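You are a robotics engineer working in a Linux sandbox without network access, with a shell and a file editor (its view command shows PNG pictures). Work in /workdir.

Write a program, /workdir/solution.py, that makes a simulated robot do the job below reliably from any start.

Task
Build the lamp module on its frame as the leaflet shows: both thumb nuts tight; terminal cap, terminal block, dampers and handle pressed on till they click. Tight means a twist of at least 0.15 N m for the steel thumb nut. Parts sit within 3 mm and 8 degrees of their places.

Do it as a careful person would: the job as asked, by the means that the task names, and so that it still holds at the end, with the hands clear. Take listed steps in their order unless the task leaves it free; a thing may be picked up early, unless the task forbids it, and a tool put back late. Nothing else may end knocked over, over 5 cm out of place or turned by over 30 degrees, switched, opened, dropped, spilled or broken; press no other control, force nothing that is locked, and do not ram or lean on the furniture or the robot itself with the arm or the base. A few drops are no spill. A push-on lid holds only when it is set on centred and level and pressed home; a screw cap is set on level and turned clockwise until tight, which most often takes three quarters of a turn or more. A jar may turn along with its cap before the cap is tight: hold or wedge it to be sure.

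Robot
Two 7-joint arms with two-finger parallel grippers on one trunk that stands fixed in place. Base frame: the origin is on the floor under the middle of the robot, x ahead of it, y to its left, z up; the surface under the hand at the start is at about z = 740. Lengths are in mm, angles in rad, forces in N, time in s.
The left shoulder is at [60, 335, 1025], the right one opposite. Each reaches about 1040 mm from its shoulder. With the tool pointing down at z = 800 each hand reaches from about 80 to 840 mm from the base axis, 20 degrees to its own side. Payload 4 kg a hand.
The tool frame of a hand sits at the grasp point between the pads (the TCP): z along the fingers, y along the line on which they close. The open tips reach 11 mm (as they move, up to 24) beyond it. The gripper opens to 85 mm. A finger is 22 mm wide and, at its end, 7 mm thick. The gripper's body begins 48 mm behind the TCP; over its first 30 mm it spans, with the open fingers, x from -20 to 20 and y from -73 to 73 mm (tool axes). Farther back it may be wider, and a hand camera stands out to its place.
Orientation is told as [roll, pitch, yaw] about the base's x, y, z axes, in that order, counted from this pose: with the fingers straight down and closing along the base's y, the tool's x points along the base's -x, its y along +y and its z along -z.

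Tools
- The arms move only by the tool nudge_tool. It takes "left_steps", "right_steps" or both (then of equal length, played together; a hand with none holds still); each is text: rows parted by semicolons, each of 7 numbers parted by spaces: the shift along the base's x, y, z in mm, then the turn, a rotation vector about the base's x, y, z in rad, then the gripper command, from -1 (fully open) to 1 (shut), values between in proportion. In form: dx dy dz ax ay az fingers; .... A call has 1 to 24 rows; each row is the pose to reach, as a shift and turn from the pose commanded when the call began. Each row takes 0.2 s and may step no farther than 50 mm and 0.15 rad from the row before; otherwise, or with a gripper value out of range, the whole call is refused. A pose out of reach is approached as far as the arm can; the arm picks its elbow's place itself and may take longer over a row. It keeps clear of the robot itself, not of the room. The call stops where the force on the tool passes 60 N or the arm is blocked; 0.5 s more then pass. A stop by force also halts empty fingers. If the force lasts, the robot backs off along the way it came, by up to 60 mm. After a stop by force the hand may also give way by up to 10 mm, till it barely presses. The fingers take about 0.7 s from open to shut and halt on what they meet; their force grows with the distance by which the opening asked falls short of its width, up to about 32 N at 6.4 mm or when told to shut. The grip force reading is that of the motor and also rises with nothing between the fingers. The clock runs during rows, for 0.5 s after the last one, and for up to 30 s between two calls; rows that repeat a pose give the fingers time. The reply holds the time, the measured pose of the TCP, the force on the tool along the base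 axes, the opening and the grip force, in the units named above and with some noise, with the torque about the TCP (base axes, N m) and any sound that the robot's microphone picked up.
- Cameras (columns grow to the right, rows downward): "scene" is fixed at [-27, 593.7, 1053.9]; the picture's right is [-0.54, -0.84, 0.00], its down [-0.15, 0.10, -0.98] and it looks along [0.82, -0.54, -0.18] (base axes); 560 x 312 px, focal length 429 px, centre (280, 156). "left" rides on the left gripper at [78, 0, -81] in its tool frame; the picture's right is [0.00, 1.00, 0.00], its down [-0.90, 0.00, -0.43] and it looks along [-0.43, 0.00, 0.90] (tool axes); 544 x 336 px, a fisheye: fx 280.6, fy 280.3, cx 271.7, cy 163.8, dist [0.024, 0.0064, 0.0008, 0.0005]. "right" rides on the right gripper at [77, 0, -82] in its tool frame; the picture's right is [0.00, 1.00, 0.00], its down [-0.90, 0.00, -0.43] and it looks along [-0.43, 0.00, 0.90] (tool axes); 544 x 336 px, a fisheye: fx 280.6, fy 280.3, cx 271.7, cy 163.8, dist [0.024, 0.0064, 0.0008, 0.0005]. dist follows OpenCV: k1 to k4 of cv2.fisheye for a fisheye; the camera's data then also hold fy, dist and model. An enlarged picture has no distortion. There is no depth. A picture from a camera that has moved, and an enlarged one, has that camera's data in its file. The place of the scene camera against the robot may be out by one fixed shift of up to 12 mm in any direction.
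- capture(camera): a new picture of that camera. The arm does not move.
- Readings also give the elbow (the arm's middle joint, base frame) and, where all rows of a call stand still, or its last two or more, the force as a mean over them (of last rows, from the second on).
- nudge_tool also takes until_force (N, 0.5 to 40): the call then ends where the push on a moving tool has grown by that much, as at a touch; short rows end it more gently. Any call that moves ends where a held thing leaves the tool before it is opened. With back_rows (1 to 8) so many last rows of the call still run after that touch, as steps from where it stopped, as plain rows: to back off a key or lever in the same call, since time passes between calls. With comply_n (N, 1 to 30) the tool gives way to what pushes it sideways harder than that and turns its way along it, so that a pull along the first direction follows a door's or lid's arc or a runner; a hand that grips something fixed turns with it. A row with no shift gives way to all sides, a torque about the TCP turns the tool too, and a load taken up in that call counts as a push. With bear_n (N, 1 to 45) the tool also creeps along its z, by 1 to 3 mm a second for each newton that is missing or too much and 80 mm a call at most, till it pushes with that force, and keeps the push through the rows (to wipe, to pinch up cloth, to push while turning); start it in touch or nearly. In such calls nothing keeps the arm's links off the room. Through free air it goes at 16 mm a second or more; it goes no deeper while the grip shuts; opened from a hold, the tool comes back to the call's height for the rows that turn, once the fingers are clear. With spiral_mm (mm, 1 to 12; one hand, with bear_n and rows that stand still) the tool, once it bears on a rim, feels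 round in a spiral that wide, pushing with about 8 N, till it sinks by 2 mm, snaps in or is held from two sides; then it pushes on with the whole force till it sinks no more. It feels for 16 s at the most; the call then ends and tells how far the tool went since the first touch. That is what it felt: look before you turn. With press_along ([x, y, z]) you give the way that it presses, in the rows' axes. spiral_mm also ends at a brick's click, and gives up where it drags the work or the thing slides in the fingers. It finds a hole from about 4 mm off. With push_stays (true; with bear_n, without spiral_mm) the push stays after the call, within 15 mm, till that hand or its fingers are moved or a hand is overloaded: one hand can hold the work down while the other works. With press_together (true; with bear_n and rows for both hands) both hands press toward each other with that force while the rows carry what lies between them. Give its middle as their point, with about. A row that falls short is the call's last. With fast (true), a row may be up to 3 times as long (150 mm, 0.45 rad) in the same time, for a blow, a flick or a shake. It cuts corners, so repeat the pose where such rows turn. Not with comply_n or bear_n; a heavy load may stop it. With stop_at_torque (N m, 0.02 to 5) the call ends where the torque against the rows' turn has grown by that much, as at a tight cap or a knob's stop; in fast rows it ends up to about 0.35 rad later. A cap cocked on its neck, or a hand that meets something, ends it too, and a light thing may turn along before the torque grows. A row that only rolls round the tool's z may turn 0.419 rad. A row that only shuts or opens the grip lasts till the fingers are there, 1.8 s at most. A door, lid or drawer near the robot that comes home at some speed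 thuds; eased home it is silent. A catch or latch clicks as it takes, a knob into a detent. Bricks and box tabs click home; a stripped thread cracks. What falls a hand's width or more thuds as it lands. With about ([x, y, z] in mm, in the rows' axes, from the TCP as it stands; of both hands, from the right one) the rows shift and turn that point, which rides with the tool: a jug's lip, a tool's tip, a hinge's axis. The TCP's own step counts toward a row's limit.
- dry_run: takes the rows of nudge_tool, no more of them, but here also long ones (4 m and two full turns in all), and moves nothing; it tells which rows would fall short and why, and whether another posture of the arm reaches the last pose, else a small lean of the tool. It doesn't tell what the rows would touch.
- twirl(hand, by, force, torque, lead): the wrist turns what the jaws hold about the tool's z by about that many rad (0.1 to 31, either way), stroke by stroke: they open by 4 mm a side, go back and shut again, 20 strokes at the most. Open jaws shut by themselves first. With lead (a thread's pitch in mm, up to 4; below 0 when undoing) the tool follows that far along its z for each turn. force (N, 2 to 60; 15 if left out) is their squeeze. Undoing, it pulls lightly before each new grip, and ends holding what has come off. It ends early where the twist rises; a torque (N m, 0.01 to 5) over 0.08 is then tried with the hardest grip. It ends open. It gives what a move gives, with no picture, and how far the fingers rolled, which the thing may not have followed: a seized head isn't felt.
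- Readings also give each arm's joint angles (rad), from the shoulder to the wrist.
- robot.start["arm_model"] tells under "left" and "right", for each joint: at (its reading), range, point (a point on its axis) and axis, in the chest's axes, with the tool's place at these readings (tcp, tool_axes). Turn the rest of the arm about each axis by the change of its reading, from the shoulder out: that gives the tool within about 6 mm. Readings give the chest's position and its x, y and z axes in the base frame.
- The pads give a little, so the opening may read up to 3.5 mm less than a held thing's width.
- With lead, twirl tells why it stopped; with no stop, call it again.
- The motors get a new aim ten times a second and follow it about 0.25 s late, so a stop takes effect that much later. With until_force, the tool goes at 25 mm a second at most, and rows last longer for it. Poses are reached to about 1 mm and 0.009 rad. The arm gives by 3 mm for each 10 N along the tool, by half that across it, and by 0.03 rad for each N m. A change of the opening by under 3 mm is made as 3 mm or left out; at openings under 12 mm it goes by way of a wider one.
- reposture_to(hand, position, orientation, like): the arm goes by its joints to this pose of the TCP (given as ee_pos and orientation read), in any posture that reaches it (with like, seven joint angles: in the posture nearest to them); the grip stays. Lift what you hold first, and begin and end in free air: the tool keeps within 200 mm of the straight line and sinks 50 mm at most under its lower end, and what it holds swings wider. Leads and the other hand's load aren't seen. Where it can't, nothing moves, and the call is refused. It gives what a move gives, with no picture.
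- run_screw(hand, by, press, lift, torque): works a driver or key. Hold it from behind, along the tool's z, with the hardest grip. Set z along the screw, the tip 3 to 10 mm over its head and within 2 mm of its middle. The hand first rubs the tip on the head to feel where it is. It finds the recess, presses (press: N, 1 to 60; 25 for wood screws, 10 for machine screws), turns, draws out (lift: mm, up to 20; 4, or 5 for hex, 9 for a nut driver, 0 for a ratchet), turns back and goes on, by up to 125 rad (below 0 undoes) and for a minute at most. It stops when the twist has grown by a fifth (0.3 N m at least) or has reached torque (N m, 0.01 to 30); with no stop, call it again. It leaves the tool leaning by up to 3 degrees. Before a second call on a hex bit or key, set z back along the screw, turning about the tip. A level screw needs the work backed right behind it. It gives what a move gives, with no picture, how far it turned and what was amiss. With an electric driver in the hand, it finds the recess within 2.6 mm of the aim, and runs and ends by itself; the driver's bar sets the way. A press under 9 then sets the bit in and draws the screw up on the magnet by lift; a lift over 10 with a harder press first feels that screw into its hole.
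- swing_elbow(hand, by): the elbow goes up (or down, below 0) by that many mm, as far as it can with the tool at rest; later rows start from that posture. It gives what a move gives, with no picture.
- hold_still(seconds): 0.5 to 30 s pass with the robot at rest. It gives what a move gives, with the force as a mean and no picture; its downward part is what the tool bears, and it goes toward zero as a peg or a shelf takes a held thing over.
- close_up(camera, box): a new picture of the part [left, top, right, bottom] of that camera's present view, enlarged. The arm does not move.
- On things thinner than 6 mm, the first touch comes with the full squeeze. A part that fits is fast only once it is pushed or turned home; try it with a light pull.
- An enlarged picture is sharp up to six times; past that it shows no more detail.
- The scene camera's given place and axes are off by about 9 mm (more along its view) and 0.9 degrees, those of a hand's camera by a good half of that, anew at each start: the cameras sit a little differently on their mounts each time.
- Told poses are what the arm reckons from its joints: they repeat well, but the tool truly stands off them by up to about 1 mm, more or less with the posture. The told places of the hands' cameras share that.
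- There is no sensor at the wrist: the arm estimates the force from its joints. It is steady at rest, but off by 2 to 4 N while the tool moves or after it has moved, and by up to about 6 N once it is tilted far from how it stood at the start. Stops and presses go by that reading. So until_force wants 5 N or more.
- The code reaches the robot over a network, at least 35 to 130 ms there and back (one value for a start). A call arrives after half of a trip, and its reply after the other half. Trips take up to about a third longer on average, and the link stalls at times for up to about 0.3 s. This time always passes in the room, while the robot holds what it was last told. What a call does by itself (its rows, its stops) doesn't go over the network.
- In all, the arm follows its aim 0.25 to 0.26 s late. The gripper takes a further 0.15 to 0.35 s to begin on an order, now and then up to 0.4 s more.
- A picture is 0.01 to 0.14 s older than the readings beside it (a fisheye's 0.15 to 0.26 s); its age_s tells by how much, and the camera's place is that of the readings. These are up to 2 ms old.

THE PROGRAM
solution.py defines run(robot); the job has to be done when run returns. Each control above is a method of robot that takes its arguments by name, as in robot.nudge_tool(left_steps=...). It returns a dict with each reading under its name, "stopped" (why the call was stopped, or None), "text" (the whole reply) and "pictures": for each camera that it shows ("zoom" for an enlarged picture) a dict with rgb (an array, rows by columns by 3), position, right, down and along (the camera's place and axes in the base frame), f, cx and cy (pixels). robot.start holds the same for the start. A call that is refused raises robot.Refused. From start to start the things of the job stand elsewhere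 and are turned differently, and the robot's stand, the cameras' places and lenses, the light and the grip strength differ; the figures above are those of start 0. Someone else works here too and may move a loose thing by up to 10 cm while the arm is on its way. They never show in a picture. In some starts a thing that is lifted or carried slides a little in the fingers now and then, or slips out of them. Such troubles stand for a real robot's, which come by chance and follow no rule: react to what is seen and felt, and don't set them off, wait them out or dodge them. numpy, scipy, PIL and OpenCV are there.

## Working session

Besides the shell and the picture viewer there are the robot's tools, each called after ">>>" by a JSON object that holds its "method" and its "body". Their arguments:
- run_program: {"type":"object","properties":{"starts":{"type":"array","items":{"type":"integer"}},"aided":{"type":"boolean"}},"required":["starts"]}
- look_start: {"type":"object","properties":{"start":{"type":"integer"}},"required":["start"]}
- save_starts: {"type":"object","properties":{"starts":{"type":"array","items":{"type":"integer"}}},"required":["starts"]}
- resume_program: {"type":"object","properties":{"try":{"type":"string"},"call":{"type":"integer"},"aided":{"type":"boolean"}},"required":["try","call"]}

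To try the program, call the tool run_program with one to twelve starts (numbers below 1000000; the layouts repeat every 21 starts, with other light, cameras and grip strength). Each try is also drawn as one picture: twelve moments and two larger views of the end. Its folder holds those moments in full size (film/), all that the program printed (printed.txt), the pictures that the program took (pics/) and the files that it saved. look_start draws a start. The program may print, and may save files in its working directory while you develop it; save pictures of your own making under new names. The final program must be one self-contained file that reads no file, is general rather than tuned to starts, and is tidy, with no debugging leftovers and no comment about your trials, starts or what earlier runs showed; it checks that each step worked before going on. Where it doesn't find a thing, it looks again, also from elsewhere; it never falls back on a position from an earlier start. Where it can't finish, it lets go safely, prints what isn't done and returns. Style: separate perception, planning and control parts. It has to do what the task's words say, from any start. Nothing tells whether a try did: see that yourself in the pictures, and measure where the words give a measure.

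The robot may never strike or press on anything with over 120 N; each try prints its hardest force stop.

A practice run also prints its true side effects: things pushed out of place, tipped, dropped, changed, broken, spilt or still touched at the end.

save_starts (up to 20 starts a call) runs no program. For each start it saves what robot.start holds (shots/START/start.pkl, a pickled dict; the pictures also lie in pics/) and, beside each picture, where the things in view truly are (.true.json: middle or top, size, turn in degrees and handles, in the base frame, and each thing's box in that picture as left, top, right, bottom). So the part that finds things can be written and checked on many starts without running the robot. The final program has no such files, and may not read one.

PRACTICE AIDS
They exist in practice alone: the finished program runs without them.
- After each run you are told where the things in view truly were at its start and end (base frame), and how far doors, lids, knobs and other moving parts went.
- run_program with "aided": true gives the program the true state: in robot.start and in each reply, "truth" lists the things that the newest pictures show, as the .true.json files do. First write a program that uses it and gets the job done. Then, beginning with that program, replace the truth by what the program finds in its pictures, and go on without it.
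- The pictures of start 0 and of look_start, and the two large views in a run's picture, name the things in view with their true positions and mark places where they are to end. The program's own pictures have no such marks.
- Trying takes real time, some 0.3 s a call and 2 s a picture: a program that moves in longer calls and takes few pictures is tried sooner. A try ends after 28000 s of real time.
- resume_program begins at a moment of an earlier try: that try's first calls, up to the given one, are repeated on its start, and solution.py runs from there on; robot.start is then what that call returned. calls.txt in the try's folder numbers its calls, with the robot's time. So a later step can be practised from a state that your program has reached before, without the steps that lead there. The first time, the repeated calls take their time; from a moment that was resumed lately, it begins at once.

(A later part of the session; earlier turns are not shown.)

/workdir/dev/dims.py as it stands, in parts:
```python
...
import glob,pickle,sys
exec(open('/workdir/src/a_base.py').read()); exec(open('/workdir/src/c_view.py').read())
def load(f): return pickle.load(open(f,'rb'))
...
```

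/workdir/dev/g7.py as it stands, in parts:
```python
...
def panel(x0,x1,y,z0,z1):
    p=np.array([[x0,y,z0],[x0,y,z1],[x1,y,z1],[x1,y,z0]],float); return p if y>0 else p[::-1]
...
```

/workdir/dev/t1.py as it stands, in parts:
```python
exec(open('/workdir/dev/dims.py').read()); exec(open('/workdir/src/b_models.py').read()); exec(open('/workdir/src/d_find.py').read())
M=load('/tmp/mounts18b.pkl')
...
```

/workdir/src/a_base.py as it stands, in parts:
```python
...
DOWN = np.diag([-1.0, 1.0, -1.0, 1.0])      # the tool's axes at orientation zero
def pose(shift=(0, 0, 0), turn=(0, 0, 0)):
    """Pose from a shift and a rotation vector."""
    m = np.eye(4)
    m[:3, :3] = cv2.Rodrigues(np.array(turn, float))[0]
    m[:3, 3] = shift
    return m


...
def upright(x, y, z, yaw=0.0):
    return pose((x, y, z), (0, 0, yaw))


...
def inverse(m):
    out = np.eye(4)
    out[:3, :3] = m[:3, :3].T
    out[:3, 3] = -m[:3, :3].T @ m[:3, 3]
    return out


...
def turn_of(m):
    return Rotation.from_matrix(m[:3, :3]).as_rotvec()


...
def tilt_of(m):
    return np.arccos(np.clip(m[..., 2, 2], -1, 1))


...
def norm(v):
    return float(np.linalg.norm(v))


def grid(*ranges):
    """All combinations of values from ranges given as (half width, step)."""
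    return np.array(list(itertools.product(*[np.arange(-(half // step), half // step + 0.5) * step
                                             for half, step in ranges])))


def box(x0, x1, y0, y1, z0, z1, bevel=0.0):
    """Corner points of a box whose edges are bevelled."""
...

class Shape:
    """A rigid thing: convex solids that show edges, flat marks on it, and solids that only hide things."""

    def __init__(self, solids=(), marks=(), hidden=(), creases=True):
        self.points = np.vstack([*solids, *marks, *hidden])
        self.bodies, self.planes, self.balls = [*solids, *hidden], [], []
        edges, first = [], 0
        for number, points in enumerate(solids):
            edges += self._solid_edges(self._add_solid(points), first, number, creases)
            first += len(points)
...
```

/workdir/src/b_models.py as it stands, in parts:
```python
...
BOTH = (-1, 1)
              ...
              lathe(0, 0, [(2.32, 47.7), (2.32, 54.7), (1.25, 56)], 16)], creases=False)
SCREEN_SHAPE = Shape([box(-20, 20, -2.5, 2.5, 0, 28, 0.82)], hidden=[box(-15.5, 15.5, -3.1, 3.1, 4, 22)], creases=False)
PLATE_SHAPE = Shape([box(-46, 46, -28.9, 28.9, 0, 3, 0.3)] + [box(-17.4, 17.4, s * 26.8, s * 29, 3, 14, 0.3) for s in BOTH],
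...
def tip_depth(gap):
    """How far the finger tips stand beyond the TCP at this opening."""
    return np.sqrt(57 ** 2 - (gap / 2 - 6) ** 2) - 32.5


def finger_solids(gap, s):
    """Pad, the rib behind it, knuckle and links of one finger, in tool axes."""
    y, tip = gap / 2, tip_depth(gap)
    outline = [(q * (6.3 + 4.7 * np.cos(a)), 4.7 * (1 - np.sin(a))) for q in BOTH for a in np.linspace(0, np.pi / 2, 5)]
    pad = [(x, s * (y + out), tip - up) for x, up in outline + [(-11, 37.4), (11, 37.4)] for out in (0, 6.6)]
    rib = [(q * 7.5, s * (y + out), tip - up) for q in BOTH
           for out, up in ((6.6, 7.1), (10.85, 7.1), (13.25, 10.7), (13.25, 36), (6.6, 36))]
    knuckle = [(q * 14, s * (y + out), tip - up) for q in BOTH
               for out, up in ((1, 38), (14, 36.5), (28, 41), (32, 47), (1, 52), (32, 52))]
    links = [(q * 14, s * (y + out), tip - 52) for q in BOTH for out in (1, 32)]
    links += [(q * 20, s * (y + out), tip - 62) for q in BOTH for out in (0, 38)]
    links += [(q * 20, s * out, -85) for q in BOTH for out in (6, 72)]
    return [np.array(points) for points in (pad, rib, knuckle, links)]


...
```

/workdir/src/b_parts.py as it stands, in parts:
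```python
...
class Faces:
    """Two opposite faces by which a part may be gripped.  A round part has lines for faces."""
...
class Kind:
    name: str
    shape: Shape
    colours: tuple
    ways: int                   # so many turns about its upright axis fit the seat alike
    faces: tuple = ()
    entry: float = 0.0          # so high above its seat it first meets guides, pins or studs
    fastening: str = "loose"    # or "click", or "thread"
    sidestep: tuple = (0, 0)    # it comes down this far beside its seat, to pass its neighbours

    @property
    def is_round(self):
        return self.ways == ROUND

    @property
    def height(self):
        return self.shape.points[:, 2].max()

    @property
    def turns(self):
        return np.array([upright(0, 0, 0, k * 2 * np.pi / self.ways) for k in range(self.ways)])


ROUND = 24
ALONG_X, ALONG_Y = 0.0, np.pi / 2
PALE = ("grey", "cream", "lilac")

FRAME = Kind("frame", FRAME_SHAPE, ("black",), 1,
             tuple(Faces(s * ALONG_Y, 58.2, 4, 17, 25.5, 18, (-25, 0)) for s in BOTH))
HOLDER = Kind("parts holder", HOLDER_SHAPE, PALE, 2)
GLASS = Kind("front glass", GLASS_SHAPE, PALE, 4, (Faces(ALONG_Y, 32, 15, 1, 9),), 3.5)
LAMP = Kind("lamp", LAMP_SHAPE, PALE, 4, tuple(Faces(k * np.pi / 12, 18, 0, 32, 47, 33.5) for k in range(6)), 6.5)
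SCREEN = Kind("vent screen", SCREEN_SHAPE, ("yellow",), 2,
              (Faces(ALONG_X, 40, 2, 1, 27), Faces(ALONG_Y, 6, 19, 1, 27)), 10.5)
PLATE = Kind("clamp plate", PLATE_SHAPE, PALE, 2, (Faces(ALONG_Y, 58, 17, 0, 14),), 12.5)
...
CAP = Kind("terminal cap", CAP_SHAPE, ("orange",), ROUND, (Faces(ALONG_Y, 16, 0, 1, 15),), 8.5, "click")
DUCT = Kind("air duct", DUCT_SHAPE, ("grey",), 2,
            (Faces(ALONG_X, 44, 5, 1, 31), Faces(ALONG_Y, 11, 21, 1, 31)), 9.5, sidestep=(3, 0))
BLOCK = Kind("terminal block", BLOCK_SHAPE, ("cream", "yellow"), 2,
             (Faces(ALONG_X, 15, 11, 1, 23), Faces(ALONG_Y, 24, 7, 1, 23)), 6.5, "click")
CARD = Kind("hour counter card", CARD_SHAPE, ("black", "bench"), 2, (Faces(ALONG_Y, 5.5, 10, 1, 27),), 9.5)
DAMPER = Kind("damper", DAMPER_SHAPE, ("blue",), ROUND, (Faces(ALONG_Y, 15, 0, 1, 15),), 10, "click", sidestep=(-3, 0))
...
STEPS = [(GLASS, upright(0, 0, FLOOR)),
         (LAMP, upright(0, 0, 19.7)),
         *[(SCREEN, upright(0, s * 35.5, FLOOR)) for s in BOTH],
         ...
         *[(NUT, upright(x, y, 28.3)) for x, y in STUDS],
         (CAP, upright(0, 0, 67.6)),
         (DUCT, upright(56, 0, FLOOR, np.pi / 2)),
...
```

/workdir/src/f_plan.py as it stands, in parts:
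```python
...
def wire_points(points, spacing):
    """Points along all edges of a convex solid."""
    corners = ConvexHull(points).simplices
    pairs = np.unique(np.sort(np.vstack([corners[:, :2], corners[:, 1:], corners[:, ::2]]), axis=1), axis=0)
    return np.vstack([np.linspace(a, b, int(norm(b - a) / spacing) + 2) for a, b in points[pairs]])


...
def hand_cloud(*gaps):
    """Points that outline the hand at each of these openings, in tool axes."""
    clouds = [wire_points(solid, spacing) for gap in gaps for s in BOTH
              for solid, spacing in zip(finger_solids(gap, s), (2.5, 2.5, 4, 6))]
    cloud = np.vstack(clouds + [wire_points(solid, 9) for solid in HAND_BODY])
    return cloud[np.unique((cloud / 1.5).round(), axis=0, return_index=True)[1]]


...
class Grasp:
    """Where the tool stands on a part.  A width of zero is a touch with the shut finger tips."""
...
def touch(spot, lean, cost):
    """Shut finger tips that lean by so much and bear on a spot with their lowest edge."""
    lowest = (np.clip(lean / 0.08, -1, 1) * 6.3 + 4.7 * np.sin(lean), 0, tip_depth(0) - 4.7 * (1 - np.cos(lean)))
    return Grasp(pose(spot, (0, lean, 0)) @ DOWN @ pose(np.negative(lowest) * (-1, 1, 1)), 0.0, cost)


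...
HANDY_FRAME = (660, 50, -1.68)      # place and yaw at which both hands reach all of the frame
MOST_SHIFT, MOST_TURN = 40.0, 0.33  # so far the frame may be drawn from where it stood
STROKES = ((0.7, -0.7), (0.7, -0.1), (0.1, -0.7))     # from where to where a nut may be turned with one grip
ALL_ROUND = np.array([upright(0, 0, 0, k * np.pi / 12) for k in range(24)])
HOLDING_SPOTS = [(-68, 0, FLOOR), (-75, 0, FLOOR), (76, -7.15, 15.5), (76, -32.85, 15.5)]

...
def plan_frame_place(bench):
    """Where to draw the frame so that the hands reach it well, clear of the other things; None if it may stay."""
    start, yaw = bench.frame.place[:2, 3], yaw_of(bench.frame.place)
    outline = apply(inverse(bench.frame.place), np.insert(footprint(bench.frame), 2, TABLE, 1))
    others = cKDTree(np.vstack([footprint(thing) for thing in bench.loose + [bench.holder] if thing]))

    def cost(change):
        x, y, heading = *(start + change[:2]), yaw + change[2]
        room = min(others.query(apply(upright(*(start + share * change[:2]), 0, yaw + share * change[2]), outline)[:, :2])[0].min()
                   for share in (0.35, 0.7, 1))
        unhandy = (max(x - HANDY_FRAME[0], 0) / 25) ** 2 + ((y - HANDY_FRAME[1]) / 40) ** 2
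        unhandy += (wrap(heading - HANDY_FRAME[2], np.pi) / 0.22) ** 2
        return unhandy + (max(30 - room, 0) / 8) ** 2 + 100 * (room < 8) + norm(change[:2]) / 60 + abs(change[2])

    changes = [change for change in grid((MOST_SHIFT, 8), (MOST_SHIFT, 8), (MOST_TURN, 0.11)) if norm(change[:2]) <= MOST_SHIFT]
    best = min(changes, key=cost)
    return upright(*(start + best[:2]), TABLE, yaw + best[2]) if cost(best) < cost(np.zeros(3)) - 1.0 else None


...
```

View /tmp/m.png

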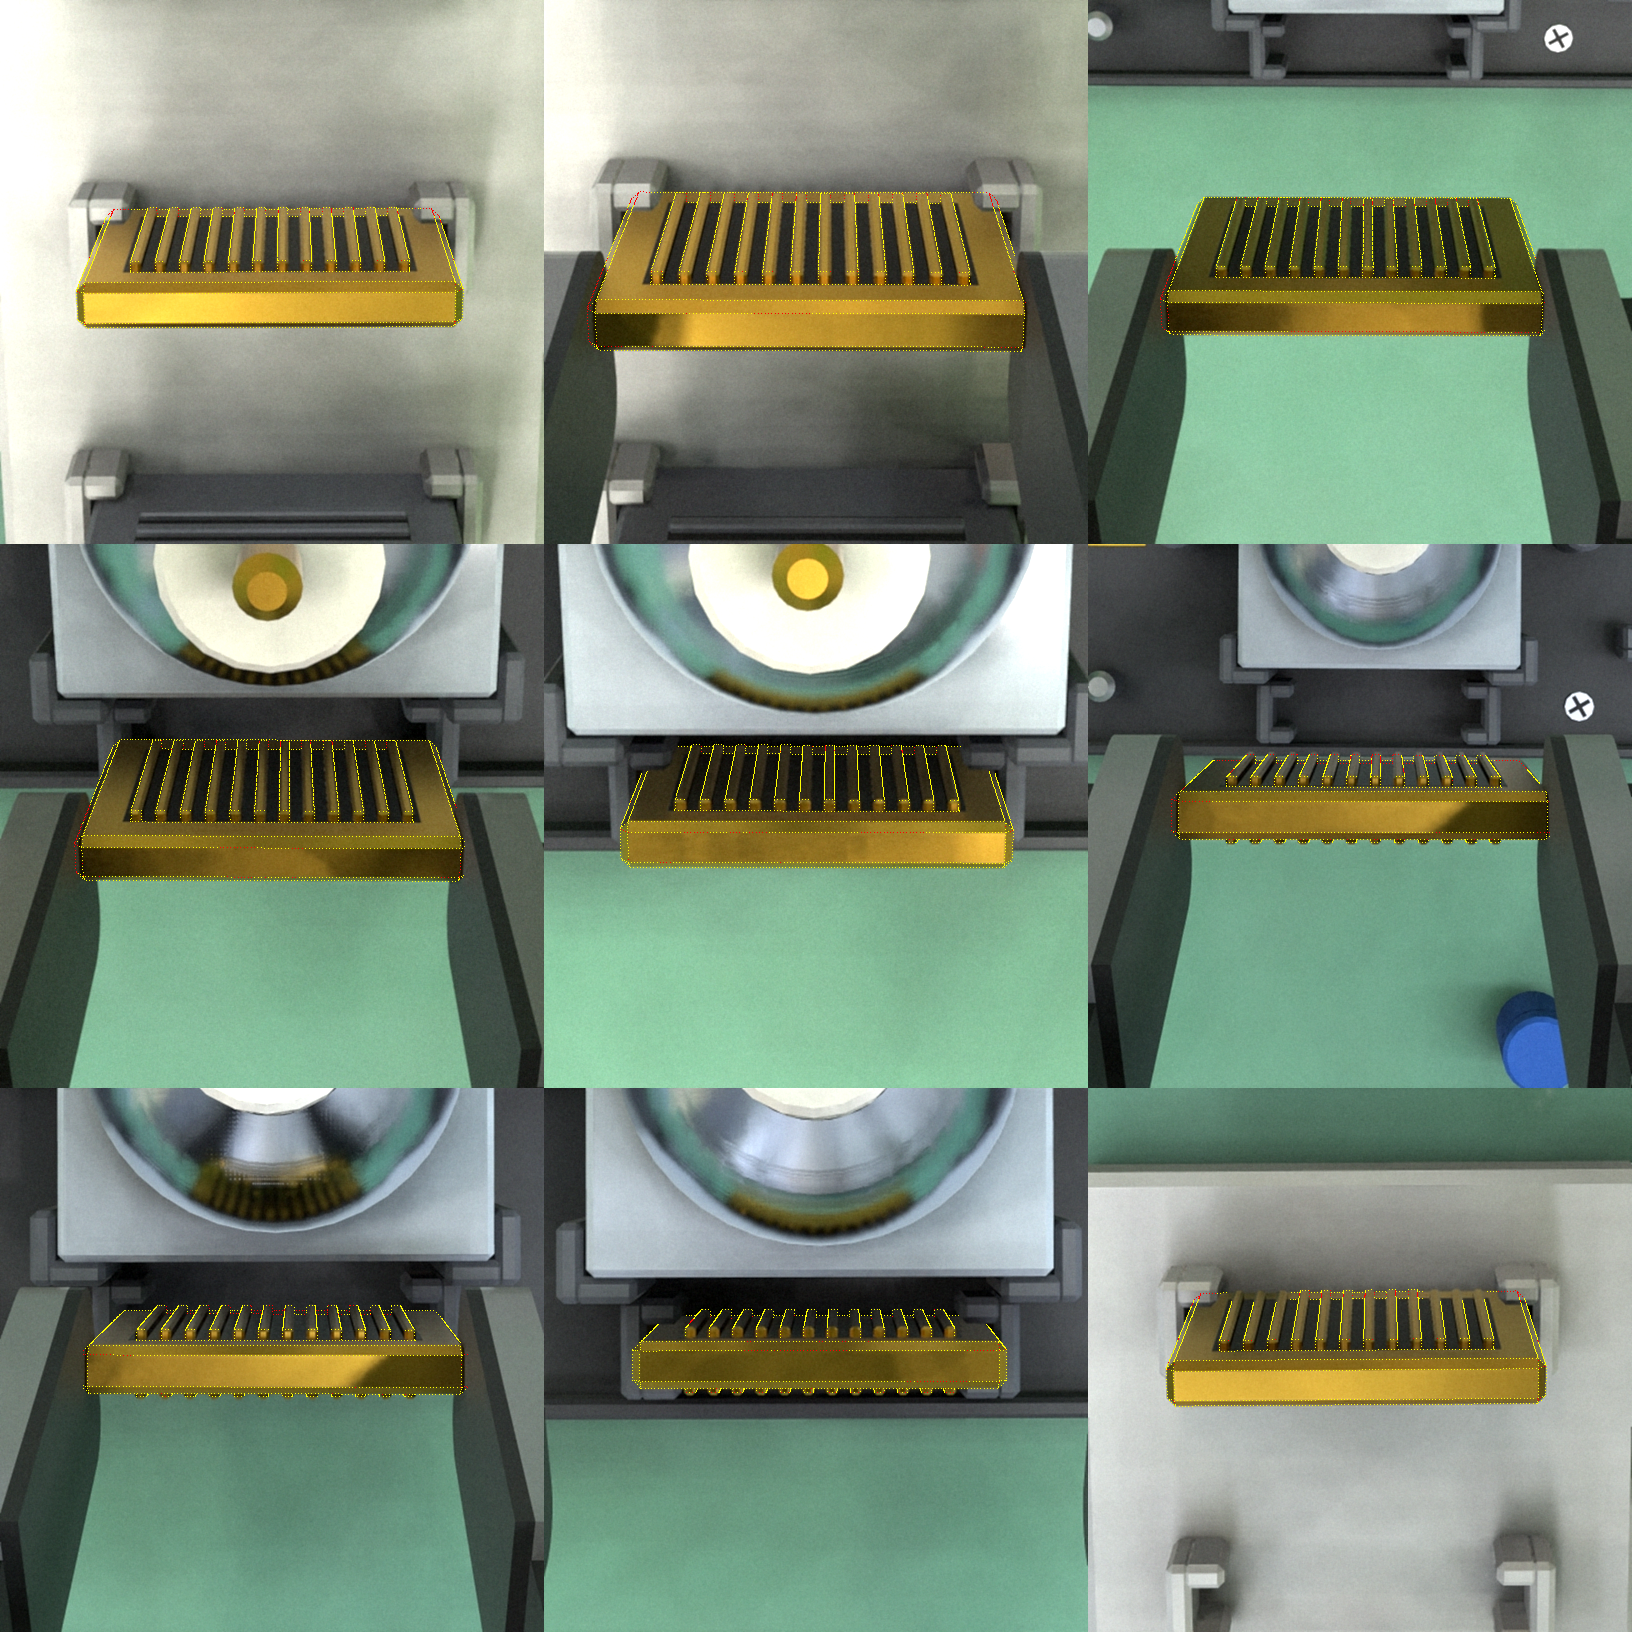

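```bash
cd /workdir; python3 - <<'E'
p='src/a_base.py'; s=open(p).read()
s=s.replace('''class Shape:
''','''def panel(x0, x1, y, z0, z1):
    """An upright rectangle that faces away from the plane y = 0."""
    return np.array([[x0, y, z0], [x0, y, z1], [x1, y, z1], [x1, y, z0]], float)[::int(np.sign(y))]


class Shape:
''')
open(p,'w').write(s)
p='src/b_models.py'; s=open(p).read()
s=s.replace('''SCREEN_SHAPE = Shape([box(-20, 20, -2.5, 2.5, 0, 28, 0.82)], hidden=[box(-15.5, 15.5, -3.1, 3.1, 4, 22)], creases=False)''',
'''SCREEN_SHAPE = Shape([box(-20, 20, -2.5, 2.5, 0, 28, 0.87)]
                     + [box(x - 0.53, x + 0.53, -3.5, 3.5, 4.2, 23.8) for x in (np.arange(12) - 5.5) * 2.583],
                     [panel(-16, 16, s * 2.52, 4, 24) for s in BOTH])''')
open(p,'w').write(s)
p='src/b_parts.py'; s=open(p).read()
s=s.replace('(Faces(ALONG_Y, 32, 15, 1, 9),), 3.5)','(Faces(ALONG_Y, 32, 15, 1, 9),), 4)').replace('for k in range(6)), 6.5)','for k in range(6)), 6)')
s=s.replace('Faces(ALONG_Y, 6, 19, 1, 27)), 10.5)','Faces(ALONG_Y, 6, 19, 1, 27)), 11)').replace('Faces(ALONG_Y, 11, 21, 1, 31)), 9.5,','Faces(ALONG_Y, 11, 21, 1, 31)), 10,')
s=s.replace('Faces(ALONG_Y, 24, 7, 1, 23)), 6.5,','Faces(ALONG_Y, 24, 7, 1, 23)), 7,').replace('(Faces(ALONG_Y, 5.5, 10, 1, 27),), 9.5)','(Faces(ALONG_Y, 5.5, 10, 1, 27),), 10)')
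s=s.replace('(LAMP, upright(0, 0, 19.7))','(LAMP, upright(0, 0, 20))').replace('(CAP, upright(0, 0, 67.6))','(CAP, upright(0, 0, 68))')
s=s.replace('''    @property
    def solid(self):
        return self.kind.shape, self.place
''','''    @property
    def solid(self):
        return self.kind.shape, self.place

    def error(self, goal):
        """How far it stands beside and above a pose, and by what angle it is turned from it."""
        offset = inverse(goal) @ self.place
        turn = tilt_of(offset) if self.kind.is_round else min(norm(turn_of(offset @ way)) for way in self.kind.turns)
        return norm(offset[:2, 3]), offset[2, 3], turn

    def has_entered(self, goal):
        """Whether it stands in the guides or on the pin of that seat."""
        beside, above, turn = self.error(goal)
        return beside < 2 and above < self.kind.entry - 2.5 and turn < 0.14

    def is_seated(self, goal):
        beside, above, turn = self.error(goal)
        return beside < 2 and above < 1.5 and turn < 0.08
''')
open(p,'w').write(s)
p='src/f_plan.py'; s=open(p).read()
s=s.replace('''    clouds = [wire_points(solid, spacing) for gap in gaps for s in BOTH
              for solid, spacing in zip(finger_solids(gap, s), (2.5, 2.5, 4, 6))]
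''','''    clouds = [wire_points(solid, spacing) for gap in gaps for s in BOTH
              for solid, spacing in zip(finger_solids(gap, s, corner=0), (2.5, 2.5, 4, 6))]
''')
s=s.replace('''    lowest = (np.clip(lean / 0.08, -1, 1) * 6.3 + 4.7 * np.sin(lean), 0, tip_depth(0) - 4.7 * (1 - np.cos(lean)))
    return Grasp(pose(spot, (0, lean, 0)) @ DOWN @ pose(np.negative(lowest) * (-1, 1, 1)), 0.0, cost)
''','''    return Grasp(pose(spot, (0, lean, 0)) @ DOWN @ pose((11 * np.sign(lean), 0, -tip_depth(0))), 0.0, cost)
''')
s=s.replace('MOST_SHIFT, MOST_TURN = 40.0, 0.33','MOST_SHIFT, MOST_TURN = 36.0, 0.33').replace('grid((MOST_SHIFT, 8), (MOST_SHIFT, 8)','grid((MOST_SHIFT, 7), (MOST_SHIFT, 7)')
s=s.replace('(76, -7.15, 15.5), (76, -32.85, 15.5)]','(76, -7.15, 16), (76, -32.85, 16)]')
open(p,'w').write(s)
p='src/b_models.py'; s=open(p).read()
s=s.replace('''def finger_solids(gap, s):
    """Pad, the rib behind it, knuckle and links of one finger, in tool axes."""
    y, tip = gap / 2, tip_depth(gap)
    outline = [(q * (6.3 + 4.7 * np.cos(a)), 4.7 * (1 - np.sin(a))) for q in BOTH for a in np.linspace(0, np.pi / 2, 5)]
''','''def finger_solids(gap, s, corner=4.7):
    """Pad (with corners of that radius), the rib behind it, knuckle and links of one finger, in tool axes."""
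    y, tip = gap / 2, tip_depth(gap)
    outline = [(q * (11 - corner * (1 - np.cos(a))), corner * (1 - np.sin(a))) for q in BOTH for a in np.linspace(0, np.pi / 2, 5)]
''')
open(p,'w').write(s)
E
cat dev/p1.py dev/r1.py; (OMP_NUM_THREADS=1 python3 dev/r1.py > /tmp/r1.txt 2>&1 &) ; OMP_NUM_THREADS=1 timeout 550 python3 dev/p1.py 0 3 15 2>&1 | cut -c1-200 | tail -60; cat /tmp/r1.txt
```

```text
exec(open('/workdir/dev/lib.py').read())
t=touch((0,0,0),.5,0); print(apply(t.part_tool,hand_cloud(0))[np.argsort(apply(t.part_tool,hand_cloud(0))[:,2])[:2]].round(2))
def desc(p):
    if p is None: return 'NONE'
    return '%s%.1f/%.2f'%(p.side[0],p.cost,np.arcsin(p.grasp.part_tool[2,0]))
for n in map(int,sys.argv[1:]):
    t0=time.time()
    frame,holder,parts=layout(truth(n))
    b=Bench(); b.frame=Thing(FRAME,frame); b.holder=Thing(HOLDER,holder); b.loose=[Thing(k,p) for k,p in parts]
    goal=plan_frame_place(b); out=[]
    if goal is not None:
        out.append('drag %s %s'%(desc(plan_transfer(b,b.frame,goal)),(goal-frame)[:2,3].round())); b.frame.place=goal
    out.append('%s %.0f|'%(b.frame.place[:2,3].round(),np.degrees(yaw_of(b.frame.place))))
    for kind,seat in STEPS:
        th=[t for t in b.loose if t.kind is kind]
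        if not th: continue
        goal=b.frame.place@seat
        p=plan_transfer(b,th[0],goal); b.loose.remove(th[0])
        if p is None or p.cost>5: out.append('%s %s'%(kind.name.split()[-1][:4],desc(p)))
        if kind is NUT:
            r=plan_turning(b,Thing(NUT,goal)); h=r and plan_holding(b,*r); out.append('screw '+('NONE' if not r else desc(r[0])+str(r[1])+' '+desc(h)+(' camz%.0f'%(apply(h.tool,[98,0,-78])[2]-740) if h else '')))
        if 0:
            p=plan_press(b,Thing(kind,goal)); out.append('p '+desc(p))
        b.built.append((kind,seat))
    print(n,'%.0fs'%(time.time()-t0),' '.join(out),flush=True)
exec(open('/workdir/dev/lib.py').read())
_choose=choose
def choose(found,kinds,taken=()):
    c=_choose(found,kinds,taken); LOG.extend((t.kind.name.split()[-1][:4],round(s,2)) for s,t in found if t in c and s<.7); return c
ims=[]
for n in map(int,sys.argv[1:]):
    views,things=survey_views(n); frame,holder,parts=layout(things); parts+=[(FRAME,frame),(HOLDER,holder)]
    t0=time.time(); LOG=[]; b=Bench(); miss=b.recognise(views,[k for k,_ in STEPS])
    err=[(round(min([norm(th.place[:2,3]-p[:2,3]) for k,p in parts if k is th.kind and alike(k,p,th.place,40)]+[99]),1),th.kind.name) for th in b.things()]
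    feet=np.array([w[0,:2] for w in b.backdrop.bodies]).round()
    print(n,'%.0fs'%(time.time()-t0),miss,max(err),LOG,feet[[0,feet[:,0].argmin(),-1]].tolist(),flush=True)
[[0.  6.6 0. ]
 [0.  0.  0. ]]
0 13s drag l2.0/0.00 [-35.  -7.] [682.  56.] -100| screw l1.7/0.00(0.7, -0.7) r3.2/-0.80 camz28 screw r2.3/0.00(0.7, -0.7) l2.8/-0.80 camz18
3 12s drag l1.7/0.00 [-14.  -7.] [669.  55.] -89| screw l1.7/0.00(0.7, -0.7) r2.8/-0.80 camz28 screw r2.1/0.00(0.7, -0.7) l2.8/-0.80 camz18
15 11s drag l1.8/0.00 [-28. -21.] [698.  41.] -78| screw l1.7/0.00(0.7, -0.7) r2.5/-0.80 camz28 screw r5.5/0.18(0.1, -0.7) l2.0/-0.60 camz44
```

```bash
cd /workdir && ls && wc -l src/*.py dev/*.py && cat src/a_base.py
```

```text
dev
pics
runs
shots
solution.py
src
start0
   187 src/a_base.py
   110 src/b_models.py
   112 src/b_parts.py
   191 src/c_view.py
    51 src/d_find.py
   170 src/e_recognise.py
   313 src/f_plan.py
   139 src/g_arm.py
   294 src/h_job.py
    40 dev/ba0.py
    17 dev/ba1.py
     4 dev/build.py
    29 dev/cal1.py
    96 dev/devhooks.py
    27 dev/dfing.py
    16 dev/dframe.py
    26 dev/dframe2.py
    52 dev/dims.py
    37 dev/dparts.py
    27 dev/dparts2.py
    10 dev/e1.py
    23 dev/e2.py
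    36 dev/e3.py
    44 dev/e4.py
    11 dev/e5.py
    47 dev/explib.py
    11 dev/g1.py
     6 dev/g2.py
    35 dev/g3.py
    30 dev/g4.py
    16 dev/g5.py
    23 dev/g6.py
    18 dev/g7.py
    21 dev/geo.py
    48 dev/lib.py
    11 dev/mont.py
    25 dev/p1.py
    11 dev/r1.py
     3 dev/state9.py
    11 dev/t1.py
    89 dev/x1.py
    41 dev/x2.py
    27 dev/x3.py
  2535 total
"""Builds the lamp module on its frame, in the order of the leaflet.

Lengths are in mm, angles in rad, forces in N.  A pose is a 4 x 4 matrix; `a_b` is the pose of b in a's axes.
"""
import dataclasses
import functools
import itertools

import cv2
import numpy as np
from scipy.spatial import ConvexHull, cKDTree
from scipy.spatial.transform import Rotation

# ======================================================================================================
# Geometry
# ======================================================================================================

UP = np.array([0.0, 0.0, 1.0])
DOWN = np.diag([-1.0, 1.0, -1.0, 1.0])      # the tool's axes at orientation zero


def pose(shift=(0, 0, 0), turn=(0, 0, 0)):
    """Pose from a shift and a rotation vector."""
    m = np.eye(4)
    m[:3, :3] = cv2.Rodrigues(np.array(turn, float))[0]
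    m[:3, 3] = shift
    return m


def poses(values):
    """Poses from rows of three shifts and a rotation vector."""
    m = np.tile(np.eye(4), (len(values), 1, 1))
    m[:, :3, :3], m[:, :3, 3] = Rotation.from_rotvec(values[:, 3:]).as_matrix(), values[:, :3]
    return m


def upright(x, y, z, yaw=0.0):
    return pose((x, y, z), (0, 0, yaw))


def raised(m, height):
    return pose((0, 0, height)) @ m


def at_least(m, height):
    return raised(m, max(height - m[2, 3], 0))


def inverse(m):
    out = np.eye(4)
    out[:3, :3] = m[:3, :3].T
    out[:3, 3] = -m[:3, :3].T @ m[:3, 3]
    return out


def apply(m, points):
    return np.asarray(points, float) @ m[:3, :3].T + m[:3, 3]


def turn_of(m):
    return Rotation.from_matrix(m[:3, :3]).as_rotvec()


def yaw_of(m):
    return np.arctan2(m[..., 1, 0] - m[..., 0, 1], m[..., 0, 0] + m[..., 1, 1])


def tilt_of(m):
    return np.arccos(np.clip(m[..., 2, 2], -1, 1))


def wrap(angle, period=2 * np.pi):
    return (angle + period / 2) % period - period / 2


def norm(v):
    return float(np.linalg.norm(v))


def grid(*ranges):
    """All combinations of values from ranges given as (half width, step)."""
    return np.array(list(itertools.product(*[np.arange(-(half // step), half // step + 0.5) * step
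                                             for half, step in ranges])))


def box(x0, x1, y0, y1, z0, z1, bevel=0.0):
    """Corner points of a box whose edges are bevelled."""
    low, high = np.minimum([x0, y0, z0], [x1, y1, z1]), np.maximum([x0, y0, z0], [x1, y1, z1])
    signs = np.array(list(itertools.product((-1, 1), repeat=3)), float)
    middle, half = (low + high) / 2, (high - low) / 2
    if not bevel:
        return middle + signs * half
    return np.vstack([middle + signs * (half - bevel * (1 - axis)) for axis in np.eye(3)])


def circle(x, y, z, radius, n=32):
    a = np.arange(n) * 2 * np.pi / n
    return np.column_stack([x + radius * np.cos(a), y + radius * np.sin(a), np.full(n, z)])


def lathe(x, y, profile, n=32):
    """Points of an upright round body; profile lists (radius, height)."""
    return np.vstack([circle(x, y, z, r, n) for r, z in profile])


def rectangle(x0, x1, y0, y1, z):
    return np.array([[x0, y0, z], [x1, y0, z], [x1, y1, z], [x0, y1, z]], float)


def panel(x0, x1, y, z0, z1):
    """An upright rectangle that faces away from the plane y = 0."""
    return np.array([[x0, y, z0], [x0, y, z1], [x1, y, z1], [x1, y, z0]], float)[::int(np.sign(y))]


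class Shape:
    """A rigid thing: convex solids that show edges, flat marks on it, and solids that only hide things."""

    def __init__(self, solids=(), marks=(), hidden=(), creases=True):
        self.points = np.vstack([*solids, *marks, *hidden])
        self.bodies, self.planes, self.balls = [*solids, *hidden], [], []
        edges, first = [], 0
        for number, points in enumerate(solids):
            edges += self._solid_edges(self._add_solid(points), first, number, creases)
            first += len(points)
        for points in marks:
            facing = np.cross(points[1] - points[0], points[2] - points[1])
            facing /= norm(facing)
            edges += [(first + i, first + (i + 1) % len(points), -1, True, facing, facing) for i in range(len(points))]
            first += len(points)
        for points in hidden:
            self._add_solid(points)
        self.start, self.end, self.owner, self.crease, self.side_a, self.side_b = map(np.array, zip(*edges))

    def _add_solid(self, points):
        hull = ConvexHull(points)
        self.planes.append(np.unique(hull.equations.round(6), axis=0))
        middle = (points.min(0) + points.max(0)) / 2
        self.balls.append((middle, np.linalg.norm(points - middle, axis=1).max()))
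        return hull

    @staticmethod
    def _solid_edges(hull, first, number, creases):
        edges = []
        for face, (corners, neighbours) in enumerate(zip(hull.simplices, hull.neighbors)):
            for k, other in enumerate(neighbours):
                a, b = hull.equations[face, :3], hull.equations[other, :3]
                if other > face and a @ b < 0.99999:
                    i, j = np.delete(corners, k)
                    edges.append((first + i, first + j, number, creases and a @ b < 0.85, a, b))
        return edges

    def hides(self, eye, points, owners=None, margin=0.0):
        """Which points lie behind or inside this shape as seen from eye (all in the shape's axes)."""
        hidden = np.zeros(len(points), bool)
        rays = eye - points
        rays /= np.linalg.norm(rays, axis=1, keepdims=True)
        for number, (planes, (middle, radius)) in enumerate(zip(self.planes, self.balls)):
            near = ~hidden & (np.linalg.norm(np.cross(middle - points, rays), axis=1) < radius + margin)
            if owners is not None:
                near &= owners != number
            if not near.any():
                continue
            height = points[near] @ planes[:, :3].T + planes[:, 3] - margin
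            rate = rays[near] @ planes[:, :3].T
            crossing = -height / np.where(np.abs(rate) < 1e-9, 1e-9, rate)
            enter = np.where(rate <= -1e-9, crossing, -np.inf).max(1)
            leave = np.where(rate > -1e-9, crossing, np.inf).min(1)
            hidden[near] = leave > np.maximum(enter, 0.15 + 3 * margin)
        return hidden

    def edge_samples(self, eye, spacing):
        """Samples on the edges that eye can see: (edge numbers, fractions along them)."""
        a, b = self.points[self.start], self.points[self.end]
        sight = eye - a
        sight /= np.linalg.norm(sight, axis=1, keepdims=True)
        front_a, front_b = (sight * self.side_a).sum(1), (sight * self.side_b).sum(1)
        shown = (front_a * front_b < 0) | (self.crease & (np.minimum(front_a, front_b) > 0.12))
        reach = np.cumsum(np.linalg.norm(b - a, axis=1) * shown)
        along = np.arange(spacing / 2, reach[-1], spacing)
        edges = np.searchsorted(reach, along)
        fractions = 1 - (reach[edges] - along) / np.linalg.norm(b - a, axis=1)[edges]
        seen = ~self.hides(eye, self.at(edges, fractions), self.owner[edges])
        return edges[seen], fractions[seen]

    def at(self, edges, fractions):
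        a, b = self.points[self.start[edges]], self.points[self.end[edges]]
        return a + (b - a) * fractions[:, None]
```

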